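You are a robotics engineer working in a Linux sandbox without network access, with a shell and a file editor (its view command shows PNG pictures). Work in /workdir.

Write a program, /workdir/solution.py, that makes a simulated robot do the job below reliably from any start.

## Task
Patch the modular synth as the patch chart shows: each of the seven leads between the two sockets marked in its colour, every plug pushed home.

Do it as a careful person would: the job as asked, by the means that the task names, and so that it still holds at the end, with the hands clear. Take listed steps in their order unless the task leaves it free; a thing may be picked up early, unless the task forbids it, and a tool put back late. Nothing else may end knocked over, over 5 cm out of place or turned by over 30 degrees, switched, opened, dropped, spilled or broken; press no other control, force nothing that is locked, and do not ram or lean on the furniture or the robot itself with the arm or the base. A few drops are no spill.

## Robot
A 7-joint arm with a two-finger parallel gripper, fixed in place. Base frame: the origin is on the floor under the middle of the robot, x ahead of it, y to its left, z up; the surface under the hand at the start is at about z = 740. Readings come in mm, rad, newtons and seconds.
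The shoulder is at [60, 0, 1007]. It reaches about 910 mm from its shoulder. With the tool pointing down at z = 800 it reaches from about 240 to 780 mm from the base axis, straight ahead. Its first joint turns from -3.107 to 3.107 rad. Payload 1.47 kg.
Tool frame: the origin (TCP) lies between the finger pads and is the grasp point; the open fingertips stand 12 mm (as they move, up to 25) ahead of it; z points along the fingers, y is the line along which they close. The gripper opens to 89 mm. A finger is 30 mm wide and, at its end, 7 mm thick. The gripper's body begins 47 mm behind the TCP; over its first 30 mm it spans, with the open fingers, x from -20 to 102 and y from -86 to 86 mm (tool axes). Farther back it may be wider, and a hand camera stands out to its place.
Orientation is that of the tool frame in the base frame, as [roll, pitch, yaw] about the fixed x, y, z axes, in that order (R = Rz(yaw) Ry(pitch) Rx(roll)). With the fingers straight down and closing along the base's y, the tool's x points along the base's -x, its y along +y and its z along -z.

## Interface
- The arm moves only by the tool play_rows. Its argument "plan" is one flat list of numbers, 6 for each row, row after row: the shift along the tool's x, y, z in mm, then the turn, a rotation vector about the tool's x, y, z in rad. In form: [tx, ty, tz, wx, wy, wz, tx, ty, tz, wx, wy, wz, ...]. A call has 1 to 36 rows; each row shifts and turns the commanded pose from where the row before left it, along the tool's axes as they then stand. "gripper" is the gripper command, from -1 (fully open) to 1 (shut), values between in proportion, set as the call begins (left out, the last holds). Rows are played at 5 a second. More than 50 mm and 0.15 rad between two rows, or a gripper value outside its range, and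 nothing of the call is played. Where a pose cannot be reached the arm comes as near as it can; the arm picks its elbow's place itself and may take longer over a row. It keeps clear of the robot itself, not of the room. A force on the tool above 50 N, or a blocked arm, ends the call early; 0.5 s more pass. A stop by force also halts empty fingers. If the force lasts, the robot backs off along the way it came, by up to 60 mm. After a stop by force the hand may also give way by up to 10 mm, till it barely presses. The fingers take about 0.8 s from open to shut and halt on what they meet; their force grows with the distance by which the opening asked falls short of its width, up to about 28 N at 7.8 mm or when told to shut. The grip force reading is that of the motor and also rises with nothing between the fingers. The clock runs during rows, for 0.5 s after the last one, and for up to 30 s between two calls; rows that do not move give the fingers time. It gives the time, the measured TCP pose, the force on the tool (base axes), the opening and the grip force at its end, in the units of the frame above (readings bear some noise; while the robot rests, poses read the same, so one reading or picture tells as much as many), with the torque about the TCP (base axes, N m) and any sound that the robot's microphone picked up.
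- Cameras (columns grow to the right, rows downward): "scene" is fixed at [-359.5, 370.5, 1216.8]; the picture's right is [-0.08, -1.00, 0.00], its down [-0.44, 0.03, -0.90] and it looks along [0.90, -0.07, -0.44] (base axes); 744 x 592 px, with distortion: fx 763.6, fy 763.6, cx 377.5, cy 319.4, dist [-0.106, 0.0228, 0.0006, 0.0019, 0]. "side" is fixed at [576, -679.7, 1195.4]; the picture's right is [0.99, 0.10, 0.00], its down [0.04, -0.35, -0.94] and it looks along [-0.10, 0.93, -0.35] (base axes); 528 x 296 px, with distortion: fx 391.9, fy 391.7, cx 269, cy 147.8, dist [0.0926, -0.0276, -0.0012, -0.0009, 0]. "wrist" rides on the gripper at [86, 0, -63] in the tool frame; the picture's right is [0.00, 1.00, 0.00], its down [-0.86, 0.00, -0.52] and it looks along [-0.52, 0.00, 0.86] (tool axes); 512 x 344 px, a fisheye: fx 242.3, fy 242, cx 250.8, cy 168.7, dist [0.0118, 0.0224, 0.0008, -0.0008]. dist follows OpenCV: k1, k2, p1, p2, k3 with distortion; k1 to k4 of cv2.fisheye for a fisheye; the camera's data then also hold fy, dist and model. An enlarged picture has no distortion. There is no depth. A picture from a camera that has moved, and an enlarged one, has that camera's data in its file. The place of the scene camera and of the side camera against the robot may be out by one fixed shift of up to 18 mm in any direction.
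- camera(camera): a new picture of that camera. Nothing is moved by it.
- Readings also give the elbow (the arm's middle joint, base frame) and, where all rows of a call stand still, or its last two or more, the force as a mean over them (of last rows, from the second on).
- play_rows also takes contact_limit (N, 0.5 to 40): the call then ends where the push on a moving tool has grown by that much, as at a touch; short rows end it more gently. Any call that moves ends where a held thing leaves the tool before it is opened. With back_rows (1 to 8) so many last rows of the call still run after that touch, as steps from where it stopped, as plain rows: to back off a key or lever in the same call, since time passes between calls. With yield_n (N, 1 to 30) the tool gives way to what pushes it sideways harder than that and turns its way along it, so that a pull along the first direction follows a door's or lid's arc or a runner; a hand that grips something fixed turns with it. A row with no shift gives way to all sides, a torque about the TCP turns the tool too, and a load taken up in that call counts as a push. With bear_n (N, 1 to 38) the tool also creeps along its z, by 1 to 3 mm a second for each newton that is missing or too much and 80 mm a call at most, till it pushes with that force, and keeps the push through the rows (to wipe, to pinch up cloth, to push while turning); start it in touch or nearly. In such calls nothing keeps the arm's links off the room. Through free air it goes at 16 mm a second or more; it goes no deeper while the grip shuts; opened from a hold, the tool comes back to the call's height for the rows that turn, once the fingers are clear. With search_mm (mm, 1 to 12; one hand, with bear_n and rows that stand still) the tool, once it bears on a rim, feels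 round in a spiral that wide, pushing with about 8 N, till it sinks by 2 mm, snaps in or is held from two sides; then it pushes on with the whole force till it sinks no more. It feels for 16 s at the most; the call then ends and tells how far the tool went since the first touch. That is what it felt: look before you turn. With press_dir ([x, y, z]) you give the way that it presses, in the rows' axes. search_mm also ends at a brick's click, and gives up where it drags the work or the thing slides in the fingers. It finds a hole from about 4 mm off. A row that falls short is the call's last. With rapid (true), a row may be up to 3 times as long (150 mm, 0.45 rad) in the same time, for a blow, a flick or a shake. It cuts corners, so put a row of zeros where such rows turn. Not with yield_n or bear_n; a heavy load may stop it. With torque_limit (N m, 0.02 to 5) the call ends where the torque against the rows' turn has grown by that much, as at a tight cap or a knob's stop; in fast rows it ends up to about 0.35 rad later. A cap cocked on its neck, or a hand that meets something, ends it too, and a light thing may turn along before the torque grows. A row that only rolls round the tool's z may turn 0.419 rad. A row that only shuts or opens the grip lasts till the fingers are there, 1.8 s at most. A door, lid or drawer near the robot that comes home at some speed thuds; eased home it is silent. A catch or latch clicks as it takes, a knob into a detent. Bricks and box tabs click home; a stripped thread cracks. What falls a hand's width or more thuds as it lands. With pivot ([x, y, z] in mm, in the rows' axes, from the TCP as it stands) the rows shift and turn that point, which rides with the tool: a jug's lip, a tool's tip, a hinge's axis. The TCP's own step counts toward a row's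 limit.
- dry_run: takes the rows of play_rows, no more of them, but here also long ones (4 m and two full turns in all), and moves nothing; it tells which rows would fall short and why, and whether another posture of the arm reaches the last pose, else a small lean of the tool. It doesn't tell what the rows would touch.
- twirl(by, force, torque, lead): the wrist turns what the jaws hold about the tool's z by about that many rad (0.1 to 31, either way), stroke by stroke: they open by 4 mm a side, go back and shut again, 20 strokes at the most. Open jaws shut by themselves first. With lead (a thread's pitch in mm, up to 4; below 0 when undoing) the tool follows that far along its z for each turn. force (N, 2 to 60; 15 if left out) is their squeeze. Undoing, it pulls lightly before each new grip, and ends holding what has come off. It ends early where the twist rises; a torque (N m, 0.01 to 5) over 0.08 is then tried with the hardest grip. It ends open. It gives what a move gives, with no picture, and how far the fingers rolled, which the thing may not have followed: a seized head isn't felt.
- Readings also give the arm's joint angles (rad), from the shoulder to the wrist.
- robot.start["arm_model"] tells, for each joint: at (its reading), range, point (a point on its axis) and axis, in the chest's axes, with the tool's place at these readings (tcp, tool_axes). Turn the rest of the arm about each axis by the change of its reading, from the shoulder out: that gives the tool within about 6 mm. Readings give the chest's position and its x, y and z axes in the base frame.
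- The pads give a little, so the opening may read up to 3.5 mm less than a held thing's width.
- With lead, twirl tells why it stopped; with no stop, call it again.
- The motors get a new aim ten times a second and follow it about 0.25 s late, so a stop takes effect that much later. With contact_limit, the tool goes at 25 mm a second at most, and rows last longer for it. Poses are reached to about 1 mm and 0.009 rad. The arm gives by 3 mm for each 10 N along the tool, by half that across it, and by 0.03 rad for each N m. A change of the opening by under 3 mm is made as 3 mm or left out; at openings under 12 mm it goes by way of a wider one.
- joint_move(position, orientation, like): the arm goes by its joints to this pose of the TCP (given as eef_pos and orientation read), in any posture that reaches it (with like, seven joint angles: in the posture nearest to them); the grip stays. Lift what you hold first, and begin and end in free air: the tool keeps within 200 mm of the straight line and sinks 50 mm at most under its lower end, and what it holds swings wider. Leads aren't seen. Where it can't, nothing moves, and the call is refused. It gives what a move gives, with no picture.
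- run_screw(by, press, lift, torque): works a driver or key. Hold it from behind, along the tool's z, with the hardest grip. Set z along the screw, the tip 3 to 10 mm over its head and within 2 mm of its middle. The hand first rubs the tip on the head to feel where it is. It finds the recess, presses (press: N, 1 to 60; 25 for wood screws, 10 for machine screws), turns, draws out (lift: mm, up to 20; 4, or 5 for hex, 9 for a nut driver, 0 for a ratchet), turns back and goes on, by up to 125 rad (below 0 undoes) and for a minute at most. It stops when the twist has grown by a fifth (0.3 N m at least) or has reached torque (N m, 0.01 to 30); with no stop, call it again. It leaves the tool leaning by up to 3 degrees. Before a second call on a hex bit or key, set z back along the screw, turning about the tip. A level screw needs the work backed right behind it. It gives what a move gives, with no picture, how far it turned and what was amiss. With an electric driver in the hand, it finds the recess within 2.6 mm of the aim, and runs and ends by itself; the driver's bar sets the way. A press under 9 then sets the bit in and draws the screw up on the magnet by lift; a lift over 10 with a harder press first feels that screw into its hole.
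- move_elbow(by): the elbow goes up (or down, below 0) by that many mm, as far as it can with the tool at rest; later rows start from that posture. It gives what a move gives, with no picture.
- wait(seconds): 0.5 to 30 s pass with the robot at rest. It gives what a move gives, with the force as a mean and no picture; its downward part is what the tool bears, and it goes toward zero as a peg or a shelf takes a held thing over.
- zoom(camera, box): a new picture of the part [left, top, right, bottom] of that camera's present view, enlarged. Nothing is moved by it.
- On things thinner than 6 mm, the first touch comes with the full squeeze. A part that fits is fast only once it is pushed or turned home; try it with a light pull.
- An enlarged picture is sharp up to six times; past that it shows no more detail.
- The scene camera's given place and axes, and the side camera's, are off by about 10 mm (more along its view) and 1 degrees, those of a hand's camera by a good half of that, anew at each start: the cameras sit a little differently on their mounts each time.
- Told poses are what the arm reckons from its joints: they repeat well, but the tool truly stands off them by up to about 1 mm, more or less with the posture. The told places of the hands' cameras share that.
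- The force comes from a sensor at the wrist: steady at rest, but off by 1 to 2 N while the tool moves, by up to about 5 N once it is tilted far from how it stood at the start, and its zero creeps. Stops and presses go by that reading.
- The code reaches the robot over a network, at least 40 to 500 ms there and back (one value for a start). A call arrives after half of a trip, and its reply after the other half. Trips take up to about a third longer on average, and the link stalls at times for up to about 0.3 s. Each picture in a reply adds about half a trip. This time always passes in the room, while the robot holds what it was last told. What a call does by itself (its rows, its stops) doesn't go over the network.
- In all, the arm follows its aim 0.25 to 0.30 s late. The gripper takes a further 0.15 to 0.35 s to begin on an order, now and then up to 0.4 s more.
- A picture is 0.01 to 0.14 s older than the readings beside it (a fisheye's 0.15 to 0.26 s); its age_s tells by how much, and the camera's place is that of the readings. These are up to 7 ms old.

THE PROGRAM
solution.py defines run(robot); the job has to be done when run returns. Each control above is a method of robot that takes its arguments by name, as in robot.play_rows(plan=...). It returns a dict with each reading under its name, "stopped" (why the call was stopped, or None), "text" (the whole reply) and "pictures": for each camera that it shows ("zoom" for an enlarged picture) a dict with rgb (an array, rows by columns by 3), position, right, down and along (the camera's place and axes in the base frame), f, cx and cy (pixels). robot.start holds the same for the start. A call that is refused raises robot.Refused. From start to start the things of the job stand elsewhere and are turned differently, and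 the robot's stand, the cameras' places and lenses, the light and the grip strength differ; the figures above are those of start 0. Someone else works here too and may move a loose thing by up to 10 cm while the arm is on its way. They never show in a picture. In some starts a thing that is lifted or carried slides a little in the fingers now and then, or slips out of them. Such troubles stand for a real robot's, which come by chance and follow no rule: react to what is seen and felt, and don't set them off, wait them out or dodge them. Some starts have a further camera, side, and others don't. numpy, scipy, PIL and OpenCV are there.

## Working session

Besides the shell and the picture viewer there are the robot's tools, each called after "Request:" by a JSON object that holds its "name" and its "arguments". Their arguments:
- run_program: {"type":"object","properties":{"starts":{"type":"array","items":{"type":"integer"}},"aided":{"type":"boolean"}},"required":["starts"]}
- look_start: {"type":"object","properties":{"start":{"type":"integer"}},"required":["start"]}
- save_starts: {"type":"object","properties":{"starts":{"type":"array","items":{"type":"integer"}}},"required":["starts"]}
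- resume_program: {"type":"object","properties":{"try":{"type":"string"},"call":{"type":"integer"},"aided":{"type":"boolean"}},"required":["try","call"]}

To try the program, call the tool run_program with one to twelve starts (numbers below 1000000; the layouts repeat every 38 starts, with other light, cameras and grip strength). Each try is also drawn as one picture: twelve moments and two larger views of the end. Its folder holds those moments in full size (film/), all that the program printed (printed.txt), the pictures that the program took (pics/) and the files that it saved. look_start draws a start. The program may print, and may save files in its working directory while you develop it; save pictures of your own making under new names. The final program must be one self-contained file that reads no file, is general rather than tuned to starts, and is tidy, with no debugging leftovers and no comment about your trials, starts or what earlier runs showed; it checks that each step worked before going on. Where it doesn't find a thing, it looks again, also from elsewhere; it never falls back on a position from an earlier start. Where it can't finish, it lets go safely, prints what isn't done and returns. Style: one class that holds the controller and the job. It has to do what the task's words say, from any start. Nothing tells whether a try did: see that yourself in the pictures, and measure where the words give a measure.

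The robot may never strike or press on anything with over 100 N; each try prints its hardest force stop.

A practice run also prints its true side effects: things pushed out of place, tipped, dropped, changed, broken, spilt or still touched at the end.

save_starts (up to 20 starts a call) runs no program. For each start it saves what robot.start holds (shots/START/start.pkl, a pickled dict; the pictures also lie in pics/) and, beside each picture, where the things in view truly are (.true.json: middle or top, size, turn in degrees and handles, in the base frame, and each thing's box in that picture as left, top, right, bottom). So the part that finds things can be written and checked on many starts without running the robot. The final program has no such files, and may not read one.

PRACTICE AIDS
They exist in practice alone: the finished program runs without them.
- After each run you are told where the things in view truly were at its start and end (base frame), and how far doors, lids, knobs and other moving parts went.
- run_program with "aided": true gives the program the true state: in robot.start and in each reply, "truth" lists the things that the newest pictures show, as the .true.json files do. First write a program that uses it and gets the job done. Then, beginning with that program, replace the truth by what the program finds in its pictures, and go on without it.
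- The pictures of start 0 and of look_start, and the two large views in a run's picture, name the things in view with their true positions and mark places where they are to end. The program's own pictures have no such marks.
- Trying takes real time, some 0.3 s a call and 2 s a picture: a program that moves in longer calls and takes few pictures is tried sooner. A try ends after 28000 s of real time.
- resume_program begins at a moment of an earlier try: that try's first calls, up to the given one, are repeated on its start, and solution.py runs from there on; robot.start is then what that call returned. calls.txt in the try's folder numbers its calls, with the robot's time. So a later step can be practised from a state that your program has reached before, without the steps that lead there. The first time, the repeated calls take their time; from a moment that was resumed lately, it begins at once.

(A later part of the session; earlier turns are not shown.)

```bash
cd /workdir; cat src/30_plugs.py src/40_room.py src/45_grips.py
```

```text
# ---------------------------------------------------------------- seeing plugs

@dataclass
class Plug:
    """The middle of a barrel's front shoulder, and the way its pin points."""
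    p: np.ndarray
    a: np.ndarray

    def behind(self, length):
        return self.p - np.multiply.outer(length, self.a)

    @property
    def middle(self):
        return self.behind(BARREL_LENGTH / 2)

    @property
    def tip(self):
        return self.behind(-PIN_LENGTH)

    @property
    def back(self):
        return self.behind(PLUG_BACK)

    @property
    def bottom(self):
        """The height of the barrel's lowest point."""
        return self.behind([CHAMFER, BARREL_LENGTH])[:, 2].min() - BARREL_RADIUS * np.hypot(*self.a[:2])

    @property
    def on_table(self):
        """Whether it rests on the table, level or with its back raised by the cord."""
        return bool(abs(self.bottom - TABLE) < 3 and -0.36 < self.a[2] < 0.13)

    def out_of(self, frame):
        return Plug(frame.out(self.p), frame.R @ self.a)

    def into(self, frame):
        return Plug(frame.into(self.p), self.a @ frame.R)


def tint(rgb):
    """Shares of red and blue in a colour, and, counting less, its brightness."""
    rgb = np.asarray(rgb, np.float32)
    total = rgb.sum(-1)
    return np.stack([rgb[..., 0] / total, rgb[..., 2] / total, 0.09 * np.log(total)], -1)


def likenesses(view, grey):
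    """For each lead and pixel, 1 if it has the lead's colour, and 0 if another explains it better."""
    seen = tint((cv2.GaussianBlur(view.rgb.astype(np.float32), (0, 0), 0.7) + 2) / grey) - tint(WOOD)
    square = np.einsum("ijk,ijk->ij", seen, seen)
    shares, distances = [], []
    for way in tint([*COLOURS.values(), CHEEK, BLACK]) - tint(WOOD):
        shares.append(seen @ way / (way @ way))
        nearest = np.clip(shares[-1], 0.55, 1.25)
        distances.append(np.sqrt(np.abs(square + (way @ way) * nearest * (nearest - 2 * shares[-1]))))
    likes = {}
    for k, colour in enumerate(COLOURS):
        margin = np.min(distances[:k] + distances[k + 1:], 0) - distances[k]
        likes[colour] = np.clip(2.5 * shares[k] - 0.7, 0, 1) * np.clip(0.6 + margin / 0.03, 0, 1)
    return likes


def plug_scores(view, colour, places, ways):
    """How much the view looks like a plug (up to 1) with its shoulder at each place."""
    side = unit(np.cross(ways, places - view.frame.p))
    score = 1.0
    for coloured, weight, along, across in (
            (True, 0.7, (2, 7, 12, 17, 22), (-3.5,)), (True, 0.7, (2, 7, 12, 17, 22), (3.5,)),
            (True, 0.6, (27, 31, 35, 40), (0,)), (False, 0.8, (2, 9, 16, 23), (-8, 8)),
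            (False, 0.6, (33, 40), (-5, 5)), (False, 0.8, (-3.5, -8), (-3.2, 3.2))):
        s, w = (ticks.reshape(-1, 1) for ticks in np.meshgrid(along, across))
        values, valid = view.sample(places[:, None] - s * ways[:, None] + w * side[:, None], view.likes[colour])
        score = score * (1 - weight * np.where(valid, 1 - values if coloured else values, 0.5).mean(1))
    return score


def thick_spots(view, colour, count):
    """Pixels at which the colour lies as thick as on a barrel."""
    like = view.likes[colour]
    middle = view.rays(np.array(like.shape[::-1]) / 2)
    scale = view.focal[0] * max(-middle[2], 0.3) / (view.frame.p[2] - TABLE)
    spots = cv2.GaussianBlur(like, (0, 0), 3.5 * scale) - 0.8 * cv2.GaussianBlur(like, (0, 0), 10 * scale)
    rows, columns = np.nonzero((spots == ndimage.maximum_filter(spots, int(14 * scale) | 1)) & (spots > 0.22))
    return np.column_stack([columns, rows])[np.argsort(-spots[rows, columns])[:count]]


def way_of(bearing, pitch):
    return np.stack([np.cos(bearing) * np.cos(pitch), np.sin(bearing) * np.cos(pitch), np.sin(pitch)], -1)


def guess_plugs(views, colour, heights, pitches, count=10):
    """Plugs seen in the first view, as (score in all views, plug), best first.

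    Their barrels' middles are sought at these heights, and their pins at these pitches.
    """
    grid = np.stack(np.meshgrid(heights, np.radians(np.arange(0, 360, 15)), pitches, [-5, 0, 5], [0]), -1)
    spread = np.array([3.0 * (len(heights) > 1), 0.12, 0.15 * (len(pitches) > 1), 2.5, 1.5])
    random, eye, found = np.random.default_rng(0), views[0].frame.p, []
    for ray in views[0].rays(thick_spots(views[0], colour, count)):
        trials = grid.reshape(-1, 5)
        for shrink in (1, 0.7, 0.4, 0.25, 0):
            height, bearing, pitch, ahead, aside = trials.T
            ways = way_of(bearing, pitch)
            places = (eye + np.outer((height - eye[2]) / min(ray[2], -0.1), ray)
                      + (BARREL_LENGTH / 2 + ahead[:, None]) * ways
                      + aside[:, None] * way_of(bearing + np.pi / 2, 0 * pitch))
            scores = np.prod([plug_scores(view, colour, places, ways) for view in views], 0)
            best = np.argsort(-scores)[:5]
            trials = np.repeat(trials[best], 60, 0) + random.normal(size=(300, 5)) * spread * shrink
        found.append((scores[best[0]] ** (1 / len(views)), Plug(places[best[0]], ways[best[0]])))
    kept = []
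    for score, plug in sorted(found, key=lambda pair: -pair[0]):
        if all(np.linalg.norm(plug.middle - other.middle) > 9 for _, other in kept):
            kept.append((score, plug))
    return kept


def outline(plug, eye, whole=True):
    """Points on a plug's outline as seen from the eye, or only on its front; and points 1 mm outside."""
    sight = unit(plug.p - eye)
    side = unit(np.cross(plug.a, sight))
    facing, beyond = plug.a @ sight, np.cross(side, plug.a)
    along = np.r_[np.linspace(2, 22, 9), 24.5, 25.0, 29, 32, 34.5] if whole else np.linspace(1.5, 4.5, 3)
    radii, further = (np.interp(s, *PROFILE)[:, None] for s in (along, along + 0.1))
    taper = (further - radii) / 0.1
    rolled = np.clip(-taper * facing / np.sqrt(1.001 - facing ** 2), -0.8, 0.8)
    points, normals = [], []
    for sign in (1, -1):
        spokes = rolled * beyond + sign * np.sqrt(1 - rolled ** 2) * side
        points.append(plug.behind(along) + radii * spokes)
        normals.append(unit(spokes + taper * plug.a))
    angles = np.radians(np.outer([1, -1], np.linspace(6 if facing > 0 else 30, 60, 5))).reshape(-1, 1)
    spokes = -np.sign(facing) * np.cos(angles) * beyond + np.sin(angles) * side
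    normals.append(unit(np.cos(angles) * np.cross(sight, side) + np.sin(angles) * side * abs(facing)))
    wide = (normals[-1] * (spokes - plug.a)).sum(1, keepdims=True) > 0
    points.append(plug.p + (BARREL_RADIUS - CHAMFER) * spokes + wide * CHAMFER * (spokes - plug.a))
    points = np.vstack(points)
    return points, points + np.vstack(normals)


def edge_offsets(view, colour, plug, reach, whole):
    """How far outside its outline's points a plug's edge is seen (mm), and where one is seen."""
    points, outside = outline(plug, view.frame.p, whole)
    pixel = np.linalg.norm(plug.p - view.frame.p) / view.focal[0]
    step = pixel / 2
    gap = int(max(5, 0.5 / step))
    offsets = np.arange(-int(reach / step) - gap, int(reach / step) + gap + 1) * step
    lines = points[:, None] + offsets[:, None] * (outside - points)[:, None]
    rgb, valid = view.sample(lines, cv2.GaussianBlur(view.rgb.astype(np.float32), (0, 0), 1.0))
    own = view.sample(lines, view.likes[colour])[0]
    slope = np.linalg.norm(np.gradient(rgb, axis=1), axis=-1)[:, gap:-gap]
    strength = slope * own[:, :-2 * gap] * (1 - 0.7 * own[:, 2 * gap:])
    offsets = offsets[gap:-gap]
    peak = offsets[(strength / (1 + (offsets / reach) ** 2)).argmax(1)]
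    weights = slope ** 3 * (np.abs(offsets - peak[:, None]) < 2.2 * pixel) + 1e-9
    return weights @ offsets / weights.sum(1), valid.all(1) & (strength.max(1) > 0.4)


def fit_plug(views, colour, plug, prior=None, reaches=(3.0, 1.5, 0.9), whole=True):
    """The plug whose outline fits the views, and the share of its outline that is seen to fit.

    `prior` gives further errors of a plug, in spreads, from what else is known of it.
    """
    guess = plug
    tilt = axes(plug.a, np.cross(plug.a, views[0].frame.p - plug.p))

    def plug_of(x):
        a = unit(tilt @ [0.1 * x[3], 0.1 * x[4], 1.0])
        return Plug(guess.middle + 3 * x[:3] + a * BARREL_LENGTH / 2, a)

    def in_views(x):
        plug = plug_of(x)
        shifts = np.vstack([np.zeros(3), 0.7 * x[5:].reshape(-1, 3)])
        return [Plug(plug.p + shift, plug.a) for shift in shifts]

    def misfits(x, edges):
        parts = []
        for view, plug, (pixels, normals, seen) in zip(views, in_views(x), edges):
            at = view.project(outline(plug, view.frame.p, whole)[0])
            parts.append((((at - pixels) * normals).sum(1))[seen])
        return np.concatenate(parts)

    x = np.zeros(2 + 3 * len(views))
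    for reach in reaches:
        edges = []
        for view, plug in zip(views, in_views(x)):
            offsets, seen = edge_offsets(view, colour, plug, reach, whole)
            at, outside = (view.project(points) for points in outline(plug, view.frame.p, whole))
            scale = np.linalg.norm(outside - at, axis=1, keepdims=True) + 1e-9
            spread = np.hypot(0.35, scale * 0.06 * reach)
            edges.append((at + offsets[:, None] * (outside - at), (outside - at) / scale / spread, seen))
        x = optimize.least_squares(
            lambda x: np.r_[softened(misfits(x, edges)), x * np.where(np.arange(len(x)) < 5, 0.4, 1.0),
                            prior(plug_of(x)) if prior else []], x, max_nfev=12).x
    return plug_of(x), (np.abs(misfits(x, edges)) < 2.5).sum() / sum(len(edge[2]) for edge in edges)


def resting_on(level, spread, known, angle_spread):
    """The prior of a plug that rests on a level surface, pitched about as known."""
    return lambda plug: [(plug.bottom - level) / spread, (plug.a[2] - known.a[2]) / angle_spread]


def near_to(known, eye, depth_spread, angle_spread):
    """The prior of a plug whose distance from the eye and whose direction are about known."""
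    return lambda plug: np.r_[(plug.behind(20) - known.behind(20)) @ unit(known.p - eye) / depth_spread,
                              (plug.a - known.a) / angle_spread]


# ---------------------------------------------------------------- keeping clear of the room

def box_points(low, high, step):
    """Points all over the faces of a box."""
    ticks = [np.linspace(a, b, int(np.ceil((b - a) / step)) + 1) for a, b in zip(low, high)]
    points = np.stack(np.meshgrid(*ticks), -1).reshape(-1, 3)
    return points[((points == low) | (points == high)).any(1)]


def box_distance(points, low, high):
    out = np.maximum(np.subtract(low, points), np.subtract(points, high))
    return np.linalg.norm(np.maximum(out, 0), axis=-1) + np.minimum(out.max(-1), 0)


def hand_outline(opening):
    """Points on the hand, in the tool frame, and the room that each should have."""
    half = opening / 2
    fingers = np.vstack([box_points((-15, half, -10), (15, half + 8, CORNER[2]), 10),
                         box_points((-11, half, -25), (11, half + 16, 12), 16)])
    body = np.vstack([box_points(low, high, 22) for low, high in (
        ((-14, -max(54, half + 42), -75), (14, max(54, half + 42), -30)),
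        ((-22, -53, -70), (22, 53, -42)), ((-32, -53, -110), (32, 53, -70)),
        ((-39, -50, -180), (39, 50, -110)), ((-58, -22, -122), (-30, 22, -72)),
        ((72, -14, -92), (107, 14, -44)), ((40, -8, -122), (72, 8, -90)))])
    points = np.vstack([fingers, fingers * [1, -1, 1], body])
    return points, np.where(np.arange(len(points)) < 2 * len(fingers), 0.0, 4.0)


def link_spheres(joint_points, tool_places):
    """Centres of spheres of LINK_RADIUS that cover forearm and wrist."""
    elbow, wrist, flange = joint_points[:, 3], joint_points[:, 5], joint_points[:, 6]
    back = unit(flange - tool_places)
    return np.stack([elbow + (wrist - elbow) * share for share in (0.3, 0.55, 0.8, 1.0)]
                    + [flange + back * 50, flange + back * 95], 1)


@dataclass
class Room:
    """What stands in the way: table, synth, chart, standing plugs and the unknown to the sides."""
    synth: Frame
    chart: Frame
    column: np.ndarray
    plugs: tuple = ()

    def distance(self, points, near=None):
        """How far points are from all but the table; around `near` nothing unknown stands."""
        local = self.synth.into(points)
        gap = np.minimum(box_distance(local, (-CASE_U, CASE_V[0], -99), (CASE_U, CASE_V[1], 2)),
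                         box_distance(local, (-170, KNOB_V - 12, 0), (170, KNOB_V + 12, 20)))
        gap = np.minimum(gap, box_distance(self.chart.into(points), *CHART_BOX))
        gap = np.minimum(gap, np.maximum(np.linalg.norm(points[..., :2] - self.column[:2], axis=-1) - 85,
                                         points[..., 2] - self.column[2] - 80))
        for socket in self.plugs:
            off = local - socket_place(socket)
            radial = np.linalg.norm(off[..., :2], axis=-1) - BARREL_RADIUS
            gap = np.minimum(gap, np.maximum(radial, off[..., 2] - PLUG_BACK - 4))
        aside = np.maximum(WORK_U - np.abs(local[..., 0]), points[..., 2] - TABLE - UNKNOWN_HEIGHT)
        if near is not None:
            aside = np.maximum(aside, 115 - np.linalg.norm((points - near)[..., :2], axis=-1))
        return np.minimum(np.minimum(gap, aside), WORK_V - local[..., 1])

    def clearance(self, poses, opening, spheres=None, near=None):
        """The room to spare at each pose, for the hand and, if given, for the links' spheres."""
        outline, room = hand_outline(opening)
        points = np.array([pose.out(outline) for pose in poses])
        gap = (np.minimum(self.distance(points, near), points[..., 2] - TABLE + 4) - room).min(1)
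        if spheres is not None:
            links = np.minimum(self.distance(spheres, near), spheres[..., 2] - TABLE)
            gap = np.minimum(gap, links.min(1) - LINK_RADIUS)
        return gap

    def hides(self, eye, point):
        line = point + np.linspace(0.06, 1, 40)[:, None] * (eye - point)
        return self.distance(line, point).min() < 0


def glide(start, goal, winding=0):
    """Poses, a row apart, from start to goal; the camera's heading takes so many extra turns."""
    a, b = stance(start.R), stance(goal.R)
    b[2] = a[2] + wrapped(b[2] - a[2]) + 2 * np.pi * winding
    count = int(max(np.linalg.norm(goal.p - start.p) / 45,
                    np.hypot(np.linalg.norm(b[:2] - a[:2]), b[2] - a[2]) / 0.135)) + 1
    while True:
        poses = [Frame(start.p + (goal.p - start.p) * share, from_stance(a + (b - a) * share))
                 for share in np.arange(count + 1) / count]
        if max(np.linalg.norm(turn_between(p.R, q.R)) for p, q in zip(poses, poses[1:])) < 0.145:
            return poses[1:]
        count += 1


def rows_along(start, poses):
    rows = []
    for pose in poses:
        rows.append(np.r_[start.into(pose.p), turn_between(start.R, pose.R) @ start.R])
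        start = pose
    return rows


class Litter:
    """A map of where each lead was last seen to lie on the table."""
    CELL, LOW, HIGH = 4.0, np.array([-200.0, -800.0]), np.array([900.0, 800.0])

    def __init__(self):
        columns, rows = ((self.HIGH - self.LOW) / self.CELL).astype(int)
        self.maps = {colour: np.zeros((rows, columns), bool) for colour in COLOURS}

    def note(self, view, grey):
        grid = plane_grid(upright(0, 0, TABLE + 3, 0), *(np.arange(low, high, self.CELL)
                                                         for low, high in zip(self.LOW, self.HIGH)))
        rgb, valid = view.sample(grid)
        valid &= rgb.sum(-1) > 0.33 * grey.sum()
        for colour, like in view.likes.items():
            self.maps[colour][valid] = view.sample(grid, cv2.dilate(like, np.ones((3, 3))))[0][valid] > 0.6

    def at(self, points, but):
        """Whether any lead but one lies at these points."""
        others = np.any([seen for colour, seen in self.maps.items() if colour != but], 0)
        cells = np.round((points[..., :2] - self.LOW) / self.CELL).astype(int)
        return others[np.clip(cells[..., 1], 0, len(others) - 1), np.clip(cells[..., 0], 0, others.shape[1] - 1)]


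# ---------------------------------------------------------------- grips

def lowest_corner(pose):
    """The height of the lowest corner of the fingertips, opened for a plug."""
    return pose.out([[x, y * (GAP / 2 + 7), CORNER[2]] for x in (-15, 15) for y in (-1, 1)])[:, 2].min()


@dataclass(frozen=True)
class Grip:
    """How the hand holds a barrel: at an angle to it, the camera on the pin's side (1) or the cord's."""
    angle: float
    side: int
    along: float
    roll: float = 0.0

    def down(self, plug):
        return turn(plug.a * self.roll) @ unit(plug.a * plug.a[2] - UP)

    def on(self, plug):
        """The hand's pose: the fingertips' lowest corner so far along the plug, past its axis or on the table."""
        eased = Plug(plug.p, unit(plug.a * [1, 1, 0.5])) if plug.on_table else plug
        down, c, s = self.down(eased), np.cos(self.angle), np.sin(self.angle)
        R = axes(eased.a * c + down * s, self.side * (eased.a * s - down * c))
        corner = CORNER * [self.side * (1 if c >= 0 else -1), 1, 1]
        pose = Frame(plug.behind(self.along) + GRIP_DEPTH * down - R @ corner, R)
        if plug.on_table:
            return pose.shifted(UP * (TABLE + BARREL_RADIUS - GRIP_DEPTH - lowest_corner(pose)))
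        return pose

    def before(self, plug):
        """The pose from which the hand takes a last look and closes in."""
        pose = self.on(plug)
        return pose.shifted(-45 * pose.R[:, 2] - 10 * self.down(plug))


PLUGGING = Grip(np.radians(30), 1, 17.5)


def fetching_grips(plug):
    """Grips by which a plug can be moved about, each with what speaks against it."""
    grips = []
    for angle in np.radians([45, 60, 75, 89, 105, 120, 135]):
        slope = np.tan(angle)
        middle = BARREL_LENGTH / 2 + np.clip(GRIP_DEPTH * (slope - 1 / slope) / 2, -15, 15)
        for roll in np.radians([0, -8, 8] if plug.on_table else [0, -15, 15, -35, 35, -60, 60, -90, 90]):
            for shift in (0, 7):
                cost = 0.8 * np.cos(angle) ** 2 + abs(roll) * (5 if plug.on_table else 0.4) + 0.04 * shift
                grips += [(cost, Grip(angle, side, middle + shift, roll)) for side in (1, -1)]
    return grips


def underfoot(views, pose):
    """How much of any lead lies where the fingers of this pose come down (0 to about 1)."""
    x, y = np.meshgrid(np.linspace(-15, 15, 11), [-19, -15, -11.5, -8.5, 8.5, 11.5, 15, 19])
    ends = pose.out(np.stack([x, y, np.full_like(x, CORNER[2])], -1)).reshape(-1, 3)
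    lowest = ends[:, 2].min()
    backs = ends[ends[:, 2] < lowest + 1] - np.array([3, 6, 9, 12])[:, None, None] * pose.R[:, 2]
    points = np.vstack([ends, *backs])
    points = points[points[:, 2] < lowest + 6] * [1, 1, 0] + UP * (lowest + 3)
    seen = [np.max([view.sample(points[None], like)[0] for like in view.likes.values()], 0) for view in views]
    return min(1.0, 6 * np.min(seen, 0).mean())


def plugging_order(patch):
    """(colour, socket) pairs, lead by lead, a back socket where possible before the one in front of it."""
    order, left = [], dict(patch)
    while left:
        waiting = {socket for pair in left.values() for socket in pair}
        colour = min(left, key=lambda name: (
            sum((1, column) in waiting - set(left[name]) for row, column in left[name] if row == 0),
            -sum(row for row, _ in left[name]), min(column for _, column in left[name])))
        order += [(colour, socket) for socket in sorted(left.pop(colour), key=lambda s: (-s[0], s[1]))]
    return order
```

```bash
cd /workdir; cat src/60_job.py src/62_find.py
```

```text
# ---------------------------------------------------------------- the controller and the job

class Failed(Exception):
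    """A step did not work."""


class Patcher:
    def __init__(self, robot):
        self.robot = robot
        self.chain = Chain.of(robot.start)
        self.note(robot.start)
        self.wrist = View.of(robot.start["pictures"]["wrist"])
        self.eye = Frame(self.tool.into(self.wrist.frame.p), self.tool.R.T @ self.wrist.frame.R)
        self.mount = np.zeros(6)
        self.room = None
        self.sightings = []
        self.grey = None
        self.patch = {}
        self.hints = {colour: [] for colour in COLOURS}
        self.litter = Litter()
        self.handy = None
        self.held = None
        self.grip = None

    # ------------------------------------------------------------ moving

    def note(self, reply):
        self.reply = reply
        self.tool = Frame(np.array(reply["eef_pos"], float),
                          Rotation.from_euler("xyz", reply["orientation"]).as_matrix())
        self.joints = np.array(reply["joint angles"], float)
        self.force = np.array(reply["wrist_force"], float)
        self.opening = reply["gripper_width"]

    def play(self, rows, opening=None, **options):
        """Play rows; returns why they were stopped, if they were."""
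        if opening is not None and abs(opening - self.opening) > 1.5:
            options["gripper"] = float(np.clip(1 - opening / 44.5, -1, 1))
        for first in range(0, len(rows), 36):
            self.note(self.robot.play_rows(plan=np.ravel(rows[first:first + 36]).tolist(), **options))
            if self.reply["stopped"]:
                return self.reply["stopped"]
        return None

    def follow(self, poses, still=0, **options):
        return self.play(rows_along(self.tool, poses) + [np.zeros(6)] * still, **options)

    def spare(self, poses, postures, opening, near=None):
        places, _, points, _ = self.chain.forward(postures)
        return self.room.clearance(poses, opening, link_spheres(points, places), near)

    def route(self, start, joints, goal, opening, near=None, heights=(0, 60, 140, 260)):
        """The cheapest clear way to a pose, as (cost, poses, last posture), or None."""
        ends = self.room.clearance([start, goal], opening, near=near)
        best = None
        turning = wrapped(stance(goal.R)[2] - stance(start.R)[2])
        for winding in (0, -np.sign(turning)):
            if abs(turning + 2 * np.pi * winding) > 1.6 * np.pi:
                continue
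            for height in heights:
                level = min(start.p[2], goal.p[2]) + height
                stops = [start] + [end.shifted(UP * (level - end.p[2])) if level > end.p[2] + 5 else None
                                   for end in (start, goal)] + [goal]
                poses = glide(start, stops[1]) if stops[1] else []
                poses += glide(stops[1] or start, stops[2] or goal, winding)
                poses += glide(stops[2], goal) if stops[2] else []
                places = np.array([pose.p for pose in poses])
                need = np.min([ends[k] + 0.1 * np.linalg.norm(places - end.p, axis=1) - 2
                               for k, end in enumerate((start, goal))] + [np.full(len(poses), 15.0)], 0)
                if (self.room.clearance(poses, opening, near=near) < need).any():
                    continue
                track, strain = self.chain.follow([poses], joints)
                if strain[0] > 2.5 or (self.spare(poses, track[0], opening, near) < np.minimum(need, 0)).any():
                    continue
                cost = 0.02 * len(poses) + 0.5 * strain[0] + self.chain.strain(track[:, -1])[0][0]
                if best is None or cost < best[0]:
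                    best = cost, poses, track[0, -1]
                break
        return best

    def swing(self, goal, opening, near):
        """A way by the joints to the easiest posture at a pose: rows before, postures, rows after."""
        for rise in (0, 120, 220, 320):
            ends = [end.shifted((UP - 0.3 * unit(end.p * [1, 1, 0])) * max(0, TABLE + 60 + rise - end.p[2]))
                    for end in (self.tool, goal)]
            before, after = glide(self.tool, ends[0]), glide(ends[1], goal)
            first, strain = self.chain.follow([before], self.joints)
            last, last_strain = self.chain.postures([goal])
            last, back_strain = self.chain.follow([glide(goal, ends[1])], last[0])
            if not np.isfinite(strain + last_strain + back_strain):
                continue
            postures = np.linspace(first[0, -1], last[0, -1], 25)
            poses = [Frame(*pose) for pose in zip(*self.chain.forward(postures)[:2])]
            floor = min(self.room.clearance([self.tool, goal], opening, near=near).min() - 2, 10)
            if (self.spare(poses, postures, opening, near).min() > 25
                    and self.room.clearance(before + after, opening, near=near).min() > floor):
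                places = np.array([pose.p for pose in poses])
                bow = np.linalg.norm(places - np.linspace(places[0], places[-1], 25), axis=1).max()
                stops = [24] if bow < 60 else [12, 24] if bow < 200 else [8, 16, 24]
                return before, [(poses[k], postures[k]) for k in stops], after
        return None

    def is_at(self, goal):
        return (np.linalg.norm(self.tool.p - goal.p) < 6
                and np.linalg.norm(turn_between(self.tool.R, goal.R)) < 0.04)

    def travel(self, goal, opening=None, near=None, still=0, tethered=False):
        """Go to a pose through free air: by rows, or by the joints where that is easier."""
        width = max(self.opening, opening or 0)
        easiest = self.chain.postures([goal])[1][0]
        way = self.route(self.tool, self.joints, goal, width, near, (0, 40) if tethered else (0, 60, 140, 260))
        for attempt in range(2):
            swing = None
            if (way is None and not tethered) or (not self.held and way[0] > easiest + 0.55):
                swing = self.swing(goal, width, near)
            if swing:
                before, stops, after = swing
                if np.linalg.norm(before[-1].p - self.tool.p) > 1:
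                    self.follow(before)
                try:
                    for pose, posture in stops:
                        self.note(self.robot.joint_move(
                            position=pose.p.tolist(), like=posture.tolist(),
                            orientation=Rotation.from_matrix(pose.R).as_euler("xyz").tolist()))
                    way = 0, glide(self.tool, goal)
                except self.robot.Refused:
                    way = self.route(self.tool, self.joints, goal, width, near)
            if way is None:
                break
            stopped = self.follow(way[1], still, opening=opening)
            if self.is_at(goal):
                return
            if stopped and "force" in stopped:
                raise Failed(stopped)
            way = None
        raise Failed("no clear way")

    # ------------------------------------------------------------ looking

    def eye_pose(self, target, distance, R, slant=0.3):
        """The pose with this orientation whose camera sees the target, past the fingertips."""
        return Frame(target - R @ (self.eye.p + distance * np.array([-np.sin(slant), 0, np.cos(slant)])), R)

    def picture(self, target, radius):
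        """An enlarged picture of what lies within a radius of the target."""
        told = Frame(self.tool.out(self.eye.p), self.tool.R @ self.eye.R)
        camera = mounted(replace(self.wrist, frame=told), self.mount)
        size = np.array(camera.rgb.shape[1::-1])
        middle = np.clip(camera.project(target), 20, size - 20)
        half = max(22.0, camera.focal[0] * np.arctan2(radius, np.linalg.norm(target - camera.frame.p)))
        reach = np.minimum([half, 0.7 * half], np.minimum(middle, size - middle))
        box = np.round(np.r_[middle - reach, middle + reach]).astype(int).tolist()
        view = mounted(View.of(self.robot.zoom(camera="wrist", box=box)["pictures"]["zoom"]), self.mount)
        if self.grey is not None:
            view.likes = likenesses(view, self.grey)
        return view

    def view_from(self, pose, target, radius, opening=None):
        self.travel(pose, opening, near=target, still=2)
        return self.picture(target, radius)

    def look_at(self, target, distance, radius, unlike=(), opening=None):
        """Look down on a place from an easy pose that is unlike those of some earlier views."""
        outward = np.cross(-UP, unit(target * [1, 1, 0]))[:2]
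        poses = [self.eye_pose(target, distance, from_stance(np.r_[outward * lean, camera]))
                 for camera in stance(self.tool.R)[2] + np.radians(np.arange(0, 360, 30))
                 for lean in (-0.2, 0.0, 0.25, 0.5)]
        postures, cost = self.chain.postures(poses)
        cost[self.spare(poses, postures, max(self.opening, opening or 0), target) < 20] = np.inf
        for k, pose in enumerate(poses):
            eye = pose.out(self.eye.p)
            sight = unit(eye - target)
            cost[k] += (0.15 * np.abs(postures[k] - self.joints).max() + 2 * (1 - sight[2])
                        + 3 * self.room.hides(eye, target + UP * 8)
                        + sum(3 * max(0, 1 - np.linalg.norm(sight - unit(view.frame.p - target)) / 0.45)
                              for view in unlike))
        for k in np.argsort(cost)[:4]:
            if np.isfinite(cost[k]):
                try:
                    view = self.view_from(poses[k], target, radius, opening)
                except Failed:
                    continue
                self.litter.note(view, self.grey)
                return view
        raise Failed("no pose to look from")

    # ------------------------------------------------------------ learning the scene

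    def front_pose(self, target, distance, side, lean, slant):
        """A pose that sees the target from in front of the synth, turned so far to the side."""
        camera = bearing_of(-self.room.synth.R[:, 1]) + np.radians(side)
        return self.eye_pose(target, distance, leaning(camera, np.radians(lean)), slant)

    def sight_synth(self, view, reach):
        """Add the sockets in a view to the sightings, and fit synth and camera to all of these."""
        found = find_sockets(view, self.room.synth, reach)
        if len(found) < 6:
            return False
        sightings = self.sightings + [(unmounted(view, self.mount), found)]
        synth, mount, misfit = fit_synth(sightings, self.room.synth)
        if misfit > 0.12:
            return False
        self.sightings, self.room.synth, self.mount = sightings, synth, mount
        return True

    def find_synth(self):
        """Find the synth in the pictures at hand, then by looking around, and fit it coarsely."""
        pictures = self.robot.start["pictures"]
        views = [View.of(pictures[name]) for name in ("scene", "wrist")]
        for bearing in (None, 0.0, 0.8, -0.8):
            if bearing is not None:
                self.travel(Frame(450 * heading(bearing) + UP * (TABLE + 380), leaning(bearing + 1.5, 0)))
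                views = [View.of(self.robot.camera(camera=name)["pictures"][name]) for name in ("scene", "wrist")]
            for guess in synth_candidates(views, 2):
                self.room = Room(guess, chart_frame(guess, 0, 215, 0), self.chain.points[0])
                try:
                    view = self.view_from(self.front_pose(guess.p, 340, 60, -5, 0.3), guess.p, 240)
                except Failed:
                    continue
                self.room.synth = synth_near(view, guess, 60)[0]
                self.sightings = []
                if self.sight_synth(view, 12):
                    self.grey = light_grey(view, self.room.synth)
                    return
        raise Failed("the synth was not found")

    def read_patch(self):
        """Find the chart and read which two sockets each colour joins."""
        self.room.chart = chart_frame(self.room.synth, 0, 215, 0)
        for side, distance in ((15, 420), (0, 400), (-20, 380), (25, 380)):
            target = self.room.chart.p
            try:
                view = self.view_from(self.front_pose(target, distance, side, -42, 0.42), target, 310)
            except Failed:
                continue
            chart, fit = find_chart(view, self.room.synth)
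            if fit > 0.55:
                self.room.chart = chart
                marked = read_chart(view, chart)
                if fit > 0.75 and len(marked) == len(COLOURS) and all(len(pair) == 2 for pair in marked.values()):
                    return marked
        raise Failed("the chart could not be read")

    def calibrate(self):
        """Look at the sockets from poses like those of the work, to learn how the camera sits."""
        for u, distance, side, lean in ((-90, 170, -10, -30), (0, 190, 0, -35), (90, 170, 20, -30),
                                        (40, 230, 90, 25), (-40, 230, -90, 25)):
            target = self.room.synth.out([u, 0, 0])
            try:
                view = self.view_from(self.front_pose(target, distance, side, lean, 0.42), target, 0.62 * distance)
            except Failed:
                continue
            self.sight_synth(view, 25 if len(self.sightings) < 3 else 8)
        if len(self.sightings) < 4:
            raise Failed("the sockets could not be measured")

    # ------------------------------------------------------------ finding loose plugs

    def anchor(self, colour):
        """The back of the lead's plug that is in a socket already, or None."""
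        for socket in self.patch[colour]:
            if socket in self.room.plugs:
                return self.room.synth.out(socket_place(socket) + UP * PLUG_BACK)
        return None

    def is_loose(self, colour, plug):
        """Whether a loose plug of this lead could be there."""
        u, v, _ = self.room.synth.into(plug.middle)
        anchor = self.anchor(colour)
        if anchor is not None and not 35 < np.linalg.norm(plug.middle - anchor) < 360:
            return False
        return abs(u) < 480 and abs(v) < 330 and self.room.distance(plug.middle[None], plug.middle)[0] > -2

    def survey(self, places=((-290, -10), (0, -150), (290, -10)), distance=400):
        """Look over the table and note where each lead's plugs seem to be."""
        seen = {colour: [] for colour in COLOURS}
        for u, v in places:
            try:
                view = self.look_at(self.room.synth.out([u, v, -PANEL_HEIGHT]), distance, 0.72 * distance, opening=GAP)
            except Failed:
                continue
            for colour in COLOURS:
                for level in (TABLE, TABLE + PANEL_HEIGHT):
                    for score, plug in guess_plugs([view], colour, [level + BARREL_RADIUS], [0.0], 6):
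                        hidden = self.room.hides(view.frame.p, plug.middle)
                        on_top = self.room.distance(plug.middle[None] - UP * 20, plug.middle)[0] < 10
                        if score > 0.4 and self.is_loose(colour, plug) and not hidden and (level == TABLE or on_top):
                            seen[colour].append((score - 0.2 * (level > TABLE), plug.middle))
        for colour, spots in seen.items():
            self.hints[colour] = []
            for _, place in sorted(spots, key=lambda spot: -spot[0]):
                if all(np.linalg.norm(place - other) > 70 for other in self.hints[colour]):
                    self.hints[colour].append(place)

    def plugs_near(self, colour, target):
        """The lead's loose plugs around a place, each with the two views that show it."""
        views = [self.look_at(target, 290, 150, opening=GAP)]
        for _ in range(2):
            views.append(self.look_at(target, 270, 140, views, GAP))
            found = []
            for pair in ([views[-1], earlier] for earlier in views[:-1]):
                for score, plug in guess_plugs(pair, colour, TABLE + np.arange(5.5, 90, 7),
                                               np.radians([-75, -50, -25, 0, 25]), 6):
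                    if score > 0.45 and self.is_loose(colour, plug):
                        plug, share = fit_plug(pair, colour, plug)
                        if share > 0.6 and score + share > 1.35:
                            found.append((plug, pair))
            if found:
                return found
        return []

    def locate(self, colour):
        """Look for the lead's loose plugs where they were last, then all over the table."""
        for places in (None, ((0, -120), (-290, -10), (290, -10)), ((-170, 30), (170, 30), (-250, -170), (250, -170))):
            if places:
                self.survey(places)
            for target in self.hints[colour][:3]:
                try:
                    found = self.plugs_near(colour, target)
                except Failed:
                    continue
                if found:
                    self.hints[colour] = [found[0][0].middle]
                    return found
        raise Failed(f"no loose {colour} plug was found")
```

```bash
cd /workdir; cat src/64_take.py src/66_plug.py; cat dev/rec.py dev/e6.py dev/e7.py dev/mk.py dev/show.sh dev/montage.py
```

```text
    # ------------------------------------------------------------ taking a plug

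    def awkwardness(self, poses, opening, near=None):
        """The strain of the easiest posture at each pose; infinite where there is no room."""
        cost = np.full(len(poses), np.inf)
        free = np.flatnonzero(self.room.clearance(poses, opening, near=near) > 1)
        if len(free):
            chosen = [poses[k] for k in free]
            postures, strain = self.chain.postures(chosen)
            cost[free] = np.where(self.spare(chosen, postures, opening, near) > 1, strain, np.inf)
        return cost

    def best_grips(self, found):
        """(plug, grip) pairs, best first; a grip for plugging is preferred to one for fetching."""
        options = []
        for plug, views in found:
            grips = fetching_grips(plug) + [(-1.6, PLUGGING)] * plug.on_table
            poses = [grip.on(plug) for _, grip in grips]
            strains = np.maximum(self.awkwardness(poses, GAP, plug.middle),
                                 self.awkwardness([grip.before(plug) for _, grip in grips], GAP, plug.middle))
            for (cost, grip), pose, strain in zip(grips, poses, strains):
                if strain < 3:
                    options.append((cost + strain + 3 * underfoot(views, pose) + 0.3 * (not plug.on_table), plug, grip))
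        return [(plug, grip) for _, plug, grip in sorted(options, key=lambda option: option[0])]

    def nudge(self, goal, tolerance):
        """Correct the tool's pose until it is within a tolerance of a goal close by."""
        for _ in range(3):
            self.follow(glide(self.tool, goal), 2)
            if self.reply["stopped"]:
                raise Failed(self.reply["stopped"])
            if np.linalg.norm(self.tool.out(CORNER) - goal.out(CORNER)) < tolerance:
                return

    def feel(self, way, length, limit=3.0, step=1.0):
        """Go straight on in small steps; returns whether something was touched."""
        count = int(np.ceil(length / step))
        return bool(self.play([np.r_[way @ self.tool.R * length / count, 0, 0, 0]] * count, contact_limit=limit))

    def shift(self, by, **options):
        return self.follow(glide(self.tool, self.tool.shifted(by)), **options)

    def grasp(self, colour, plug, grip):
        """Take a last look at a plug, feel for what it lies on, and close the fingers on it."""
        view = self.view_from(grip.before(plug), plug.middle, 42, GAP)
        seen, share = fit_plug([view], colour, plug, near_to(plug, view.frame.p, 1.0, 0.04), (5.0, 2.5, 1.2))
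        if share < 0.45 or np.linalg.norm(seen.middle - plug.middle) > 7:
            raise Failed(f"the {colour} plug is not where it was")
        plug = seen if seen.on_table == plug.on_table else Plug(seen.p * [1, 1, 0] + plug.p * UP, plug.a)
        pose, down = grip.on(plug), -UP if plug.on_table else grip.down(plug)
        self.nudge(pose.shifted(-16 * down), 1.5)
        self.shift(pose.p - 6 * down - self.tool.p)
        touched = self.feel(down, 9 if plug.on_table else 6, step=1.2)
        short = (pose.p - self.tool.p) @ down
        if short > 2.2:
            self.follow(glide(self.tool, grip.before(plug)))
            raise Failed(f"the fingers met something beside the {colour} plug")
        if touched:
            self.shift(-0.7 * down, still=2 * (grip is PLUGGING))
        plug = plug.into(pose)
        if grip is PLUGGING:
            guess = plug.out_of(self.tool)
            level = lowest_corner(self.tool) + GRIP_DEPTH - BARREL_RADIUS
            seen, share = fit_plug([self.picture(guess.middle, 30)], colour, guess,
                                   resting_on(level, 0.4, guess, 0.06), (3.5, 1.5, 0.7, 0.5))
            if share > 0.6:
                plug = seen.into(self.tool)
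        self.play([np.zeros(6)] * 2, opening=0)
        self.held, self.grip = Plug(plug.p * [1, 0, 1], unit(plug.a * [1, 0, 1])), grip
        if not 8.5 < self.opening < 12:
            self.release()
            raise Failed(f"the fingers did not close on the {colour} plug's barrel")

    def release(self):
        """Open the fingers and draw them back."""
        self.play([np.zeros(6)] * 3, opening=GAP)
        self.held = None
        self.follow(glide(self.tool, self.tool.shifted(UP * 16))
                    + glide(self.tool.shifted(UP * 16), self.tool.shifted(UP * 40 - 30 * self.tool.R[:, 2])))

    def holding_at(self, place, R):
        return Frame(place - R @ self.held.middle, R)

    def carry(self, goal, tethered=False, near=None, still=0):
        self.travel(goal, near=near, still=still, tethered=tethered)
        if self.opening < 3.5:
            raise Failed("the plug slipped out")

    def handy_spots(self):
        """Ways for a plug to lie before the synth so that it is easily taken, with their costs."""
        if self.handy is None:
            synth, turns = self.room.synth, np.radians([-15, 0, 15, 30, 45])
            spots = [Plug(synth.out([u, v, BARREL_RADIUS - PANEL_HEIGHT]),
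                          synth.R @ [sign * np.cos(angle), np.sin(angle), 0])
                     for u in range(-270, 271, 30) for v in (-100, -120, -145, -170)
                     for sign in (1, -1) for angle in turns]
            strain = np.minimum(self.awkwardness([PLUGGING.on(spot) for spot in spots], GAP), 4).reshape(-1, len(turns))
            cost = 0.5 * strain + 0.25 * (np.roll(strain, 1, 1) + np.roll(strain, -1, 1))
            cost[:, [0, -1]] = np.inf
            self.handy = [(c, spot) for c, spot in zip(cost.ravel(), spots) if c < 2]
        return self.handy

    def free_spots(self, colour, anchor, toward):
        """Handy spots, best first: clear of other leads, near a socket and within the cord's reach."""
        costs, spots = zip(*self.handy_spots())
        p, a = np.array([spot.p for spot in spots]), np.array([spot.a for spot in spots])
        along, across = (ticks.reshape(-1, 1) for ticks in np.meshgrid(np.arange(-40, 81, 5), np.arange(-35, 36, 5)))
        around = p[:, None] - along * a[:, None] + across * np.cross(UP, a)[:, None]
        weights = np.exp(-((along[:, 0] - 15) / 45) ** 2 - (across[:, 0] / 25) ** 2)
        costs = costs + 25 * self.litter.at(around, colour) @ weights / weights.sum()
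        costs += np.linalg.norm(p - toward, axis=1) / 600
        if anchor is not None:
            cord = p - PLUG_BACK * a - anchor
            costs += np.maximum(0, np.linalg.norm(cord, axis=1) - TETHER + 35) / 15
            costs += np.maximum(0, 20 - (cord * a).sum(1)) / 80
        return [spots[k] for k in np.argsort(costs)]

    def hoist(self, height):
        """Lift the whole lead by the held plug, and take it around the synth to its front."""
        synth, R = self.room.synth, leaning(stance(self.tool.R)[2], 0)
        above = self.tool.out(self.held.middle) * [1, 1, 0]
        above *= np.clip(np.linalg.norm(above), 270, 620) / np.linalg.norm(above)
        self.carry(self.holding_at(above + UP * (TABLE + height), R), near=self.tool.p)
        u, v, w = synth.into(above + UP * (TABLE + height))
        if v > -90 and abs(u) > 150:
            self.carry(self.holding_at(synth.out([np.sign(u) * max(abs(u), 250), -130, w]), R))

    def lay_down(self, colour, socket):
        """Lay the held plug on a handy spot."""
        synth, anchor = self.room.synth, self.anchor(colour)
        grip = replace(self.grip, roll=0.0)
        self.follow(glide(self.tool, self.grip.before(self.held.out_of(self.tool))))
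        if anchor is None:
            self.hoist(HANGING_LEVEL)
        else:
            self.carry(Frame(self.tool.p * [1, 1, 0] + UP * (TABLE + 135), self.tool.R), True)
        spots = self.free_spots(colour, anchor, synth.out(socket_place(socket)))[:12]
        spot = spots[np.argmin(0.1 * np.arange(len(spots)) + self.awkwardness([grip.on(s) for s in spots], GAP))]
        pose = grip.on(spot)
        if anchor is None:
            u, v, w = synth.into(spot.behind(250) + UP * HANGING_LEVEL)
            self.carry(self.holding_at(synth.out([np.clip(u, -380, 380), max(v, -140), w]), pose.R))
        else:
            self.carry(pose.shifted(UP * 90), True)
        self.carry(pose.shifted(UP * 5), True)
        self.feel(-UP, 4.5, step=1.5)
        self.hints[colour] = [spot.middle]
        self.release()

    def take(self, colour, socket):
        """Get a plug of this lead into the grip for plugging, first laying it handy if need be."""
        for _ in range(4):
            options = self.best_grips(self.locate(colour))
            if not options:
                raise Failed(f"the {colour} plug cannot be reached")
            self.grasp(colour, *options[0])
            if self.grip is PLUGGING:
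                return self.check_held(colour)
            self.lay_down(colour, socket)
        raise Failed(f"the {colour} plug does not stay where it is laid")

    def check_held(self, colour):
        """See where the front of the held plug is now; the pads hide the rest."""
        guess = self.held.out_of(self.tool)
        view = self.picture(guess.p, 20)
        plug, share = fit_plug([view], colour, guess, near_to(guess, view.frame.p, 0.12, 0.006),
                               (3.5, 1.2, 0.6), whole=False)
        if share < 0.6:
            raise Failed(f"the {colour} plug has shifted in the fingers")
        self.held = plug.into(self.tool)

    # ------------------------------------------------------------ plugging in

    def presenting(self, tip, camera):
        """The pose in which the held plug stands upright with its tip at a place."""
        R = leaning(camera, -PLUGGING.angle)
        R = turn(np.cross(R @ self.held.a, -UP)) @ R
        return Frame(tip - R @ self.held.tip, R)

    def pushing(self, place, camera, lean):
        """The pose with the fingertips just behind the barrel of a plug that stands at a place."""
        R = leaning(camera, -lean)
        return Frame(place + UP * (BARREL_LENGTH + 4) - R @ (CORNER * [0, 1, 1]), R)

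    def camera_for(self, socket):
        """The camera's heading that leaves most room, and is easiest, for plugging into a socket."""
        place = self.room.synth.out(socket_place(socket))
        sides = np.radians([0, -12, 12, -25, 25, -40, 40, -55, 55])
        cameras = bearing_of(-self.room.synth.R[:, 1]) + sides
        poses = [self.presenting(place - UP * (DETENT - 4), camera) for camera in cameras]
        room = self.room.clearance(poses, 18)
        cost = self.chain.postures(poses)[1] + 0.6 * np.abs(sides) + np.maximum(0, 3 - room)
        return cameras[cost.argmin()]

    def bring(self, colour, socket, camera):
        """Take the held plug to above a socket, minding where the rest of its lead goes."""
        synth, anchor = self.room.synth, self.anchor(colour)
        place = synth.out(socket_place(socket))
        self.shift(UP * 60)
        if anchor is None:
            self.hoist(HANGING_UPRIGHT)
            spot = self.free_spots(colour, place + UP * PLUG_BACK, place)[0]
            R = leaning(min((bearing_of(sign * synth.R[:, 0]) for sign in (1, -1)),
                            key=lambda way: abs(wrapped(way - stance(self.tool.R)[2]))), 0)
            start = spot.tip * [1, 1, 0] + 30 * R[:, 0] + UP * (TABLE + HANGING_UPRIGHT)
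            self.carry(self.holding_at(start, R))
            self.carry(self.holding_at(start - UP * 40, R), True, still=3)
            self.carry(self.holding_at(start - UP * 125 - 100 * spot.a, R), True)
            self.hints[colour] = [spot.middle]
        else:
            middle = (synth.into(anchor)[0] + socket_place(socket)[0]) / 2
            for v, height in ((-40, 140), (85, 130), (85, 85)):
                self.carry(self.presenting(synth.out([middle, v, height]), camera), True)
        self.carry(self.presenting(place + UP * 48, camera), True, still=2)

    def socket_in(self, view, socket, reach):
        """Where a socket is, by the bare sockets that a close view shows around it."""
        synth = self.room.synth
        near = [other for other in SOCKETS if abs(other[1] - socket[1]) <= 2 and other not in self.room.plugs]
        found = find_sockets(view, synth, reach, near)
        if not found:
            raise Failed("no socket is seen")
        places, pixels = synth.out([socket_place(other) for other in found]), np.array(list(found.values()))
        scale = view.frame.into(places)[:, 2:] / view.focal

        def misfits(shift):
            return np.r_[softened(((view.project(places + shift) - pixels) * scale).ravel() / 0.07),
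                         shift / [reach, reach, 1.0]]

        shift = optimize.least_squares(misfits, np.zeros(3)).x
        return synth.out(socket_place(socket)) + shift, found

    def aim(self, colour, socket, reach):
        """Look at the held plug and the socket under it; returns where the socket is."""
        place, found = self.socket_in(self.picture(self.room.synth.out(socket_place(socket)), 62), socket, reach)
        self.check_held(colour)
        return place

    def set_in(self, colour, socket, camera):
        """Set the held plug into a socket, down to the detent."""
        place = self.aim(colour, socket, 15)
        self.nudge(self.presenting(place + UP * 9, camera), 1.0)
        place = self.aim(colour, socket, 5)
        for miss in range(4):
            self.nudge(self.presenting(place + UP * 2.5, camera), 0.25)
            self.feel(-UP, 6.5)
            if self.tool.out(self.held.tip)[2] < place[2] - 1.6:
                self.feel(-UP, DETENT + 1.5 - place[2] + self.tool.out(self.held.tip)[2], 9)
                return self.tool.out(self.held.p)
            self.shift(UP * 9, still=2)
            place = self.aim(colour, socket, 5)
        raise Failed(f"the {colour} plug did not find its socket")

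    def push_home(self, shoulder, camera):
        """Take a standing plug behind its barrel and push until it snaps; returns whether it did."""
        self.play([np.zeros(6)] * 3, opening=18)
        self.held = None
        self.nudge(self.pushing(shoulder, camera, 0.0), 0.6)
        self.play([np.zeros(6)] * 2, opening=0)
        snapped = False
        for force in (14, 22, 30, 38):
            self.play([np.zeros(6)] * 6, bear_n=force, yield_n=1, press_dir=(-UP @ self.tool.R).tolist())
            snapped = "snap" in str(self.reply.get("heard"))
            if snapped:
                break
        self.shift(UP * 0.3 * max(0, self.force[2]))
        self.play([np.zeros(6)] * 3, opening=GAP)
        self.shift(UP * 60)
        return snapped

    def plug_in(self, colour, socket):
        self.take(colour, socket)
        camera = self.camera_for(socket)
        self.bring(colour, socket, camera)
        shoulder = self.set_in(colour, socket, camera)
        snapped = self.push_home(shoulder, camera)
        self.room.plugs += (socket,)
        return snapped

    def prepare(self):
        self.find_synth()
        self.patch = self.read_patch()
        self.calibrate()
        self.survey()
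import pickle, time, sys, os, traceback
np.set_printoptions(precision=2, suppress=True, linewidth=200)
LOG=open('log.txt','a',buffering=1)
def log(*a): print(*a,file=LOG)
class Rec:
    """dev proxy: logs calls"""
    def __init__(s, robot, n=0):
        s._r=robot; s.start=robot.start; s.Refused=robot.Refused; s.n=n; s.t0=time.time(); s.truth=robot.start.get('truth'); s.t=robot.start.get('t',0); s.maxf=0
    def __getattr__(s, name):
        f=getattr(s._r,name)
        def call(**k):
            s.n+=1
            try: r=f(**k)
            except s.Refused as e: log(f'   [{s.n}] {name} REFUSED',str(e)[:150]); raise
            if r.get('truth') is not None and r.get('pictures'): s.truth=r['truth']
            o={a:(np.round(b,2).tolist() if isinstance(b,(list,float)) else b) for a,b in k.items() if a not in('plan','like','orientation','position','press_dir')}
            if 'eef_pos' in r:
                s.t=r['t']
                log(f"   [{s.n} t={r['t']}] {name} {len(k.get('plan',[]))//6} {o or ''} p={r['eef_pos']} F={r['wrist_force']} w={r['gripper_width']} q={np.round(r['joint angles'],1).tolist()}", r.get('heard',''), (r['stopped'] or '')[:70], r.get('fell short',''))
            else: log(f"   [{s.n}] {name} {o}")
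            return r
        return call
def fmt(x):
    if isinstance(x,Plug): return f'Plug({x.p},{x.a})'
    if isinstance(x,Grip): return f'Grip({np.degrees(x.angle):.0f},{x.side},{x.along:.0f},{np.degrees(x.roll):.0f})'
    if isinstance(x,View): return 'V'
    if isinstance(x,Frame): return f'F({x.p})'
    if isinstance(x,(list,tuple)): return '['+','.join(fmt(y) for y in x[:4])+']'
    if isinstance(x,dict): return str(list(x))
    if isinstance(x,(float,np.floating)): return f'{x:.2f}'
    return str(x)
J=[None]
def checkpoint(tag):
    j=J[0]; d={k:v for k,v in j.__dict__.items() if k not in('robot','reply')}
    d['sightings']=[(replace(v,rgb=v.rgb[:,:,:0],likes=None),f) for v,f in d['sightings']]
    d['litter']={c:np.packbits(m) for c,m in j.litter.maps.items()}
    def plain(x):
        if hasattr(x,'__dataclass_fields__'): return ('@',type(x).__name__,{k:plain(v) for k,v in x.__dict__.items()})
        if isinstance(x,dict): return {k:plain(v) for k,v in x.items()}
        if isinstance(x,(list,tuple)): return type(x)(plain(y) for y in x)
        return x
    os.makedirs('ck',exist_ok=True); pickle.dump(plain(d),open(f'ck_{j.robot.n}.pkl','wb')); log(f'CK {j.robot.n} {tag}')
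def restore(robot,tr,n):
    def back(x):
        if isinstance(x,tuple) and len(x)==3 and isinstance(x[0],str) and x[0]=='@': return globals()[x[1]](**{k:back(v) for k,v in x[2].items()})
        if isinstance(x,dict): return {k:back(v) for k,v in x.items()}
        if isinstance(x,(list,tuple)): return type(x)(back(y) for y in x)
        return x
    j=Patcher.__new__(Patcher); j.__dict__=back(pickle.load(open(f'/workdir/runs/{tr}/ck_{n}.pkl','rb')))
    L=Litter()
    for c,m in j.litter.items(): L.maps[c]=np.unpackbits(m)[:L.maps[c].size].reshape(L.maps[c].shape).astype(bool)
    j.litter=L; j.robot=Rec(robot,n); j.reply=robot.start
    if j.grip==PLUGGING: j.grip=PLUGGING
    J[0]=j; return j
SNAP=set()
def snap(tag,cams=('scene',)):
    j=J[0]
    for cam in cams:
        try:
            v=View.of(J[1]['pictures'][cam]); c=v.project(j.room.synth.out([0,-50,40])); s=v.focal[0]*270/np.linalg.norm(j.room.synth.p-v.frame.p)
            H,W=v.rgb.shape[:2]
            r=j.robot.zoom(camera=cam,box=[int(max(0,c[0]-s)),int(max(0,c[1]-.8*s)),int(min(W,c[0]+s)),int(min(H,c[1]+.8*s))])
            cv2.imwrite(f'd_{j.robot.n:04d}_{tag}.jpg',r['pictures']['zoom']['rgb'][...,::-1])
        except Exception as e: log('snap failed',e)
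def trace(owner,names):
    for name in names:
        def wrap(f,name=name):
            def g(*a,**k):
                args=a[1:] if owner is Patcher else a
                if owner is Patcher: log(f'> {name}',*map(fmt,args))
                try: r=f(*a,**k)
                except Failed as e: log(f'! {name} Failed: {e}'); raise
                j=J[0]
                if r is not None or name in('check_held',): log(f'< {name}',fmt(r),*(['held',fmt(j.held)] if name in('aim','check_held') else []))
                if name in SNAP: snap(name)
                return r
            return g
        if owner is Patcher: setattr(Patcher,name,wrap(getattr(Patcher,name)))
        else: globals()[name]=wrap(globals()[name])
trace(Patcher,'find_synth read_patch calibrate survey locate plugs_near grasp release hoist lay_down take check_held bring aim socket_in set_in push_home plug_in camera_for sight_synth'.split())
trace(None,['fit_plug'])
def run(robot):
    j=Patcher(Rec(robot)); J[0]=j; J.append(robot.start)
    SNAP.update('grasp hoist lay_down bring set_in push_home'.split())
    try:
        j.prepare(); checkpoint('prepared')
        for colour,socket in plugging_order(j.patch)[:2]:
            print(colour,socket,j.plug_in(colour,socket),j.robot.t); checkpoint(f'{colour} {socket}')
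    except Exception: print(traceback.format_exc()[-900:])
def run(robot):
    j=restore(robot,'014_start0',23); J.append(pickle.load(open('/workdir/shots/0/start.pkl','rb')))
    SNAP.update('grasp hoist lay_down bring set_in push_home'.split())
    try:
        for colour,socket in plugging_order(j.patch)[:2]:
            print(colour,socket,j.plug_in(colour,socket),j.robot.t); checkpoint(f'{colour} {socket}')
    except Exception: print(traceback.format_exc()[-500:])
import sys,glob
src=''.join(open(f).read() for f in sorted(glob.glob('/workdir/src/*.py')))
for n in sys.argv[1:]: src+='\n\n'+open(f'/workdir/dev/{n}.py').read()
compile(src,'solution.py','exec'); open('/workdir/solution.py','w').write(src); print(len(src.splitlines()),'lines')
#!/bin/bash
# show.sh RUN [from] [n]
cut -c1-175 /workdir/runs/$1/log.txt | grep -v "zoom {" | sed -e "s/play_rows/r/; s/'contact_limit'/lim/; s/stopped in row \([0-9]*\).*/STOP\1/; s/  */ /g" | tail -n +${2:-1} | head -${3:-200}
import sys, cv2, numpy as np
def montage(ims, cols, scale=1.0):
    h=max(i.shape[0] for i in ims); w=max(i.shape[1] for i in ims)
    rows=(len(ims)+cols-1)//cols
    M=np.zeros((rows*h,cols*w,3),np.uint8)
    for k,i in enumerate(ims):
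        r,c=divmod(k,cols); M[r*h:r*h+i.shape[0],c*w:c*w+i.shape[1]]=i
    if scale!=1: M=cv2.resize(M,None,fx=scale,fy=scale,interpolation=cv2.INTER_AREA if scale<1 else cv2.INTER_CUBIC)
    return M
if __name__=='__main__':
    out,cols,scale=sys.argv[1],int(sys.argv[2]),float(sys.argv[3])
    ims=[]
    for f in sys.argv[4:]:
        i=cv2.imread(f); cv2.putText(i,f[-32:],(3,14),0,0.45,(0,255,255),1); ims.append(i)
    cv2.imwrite(out,montage(ims,cols,scale))
```

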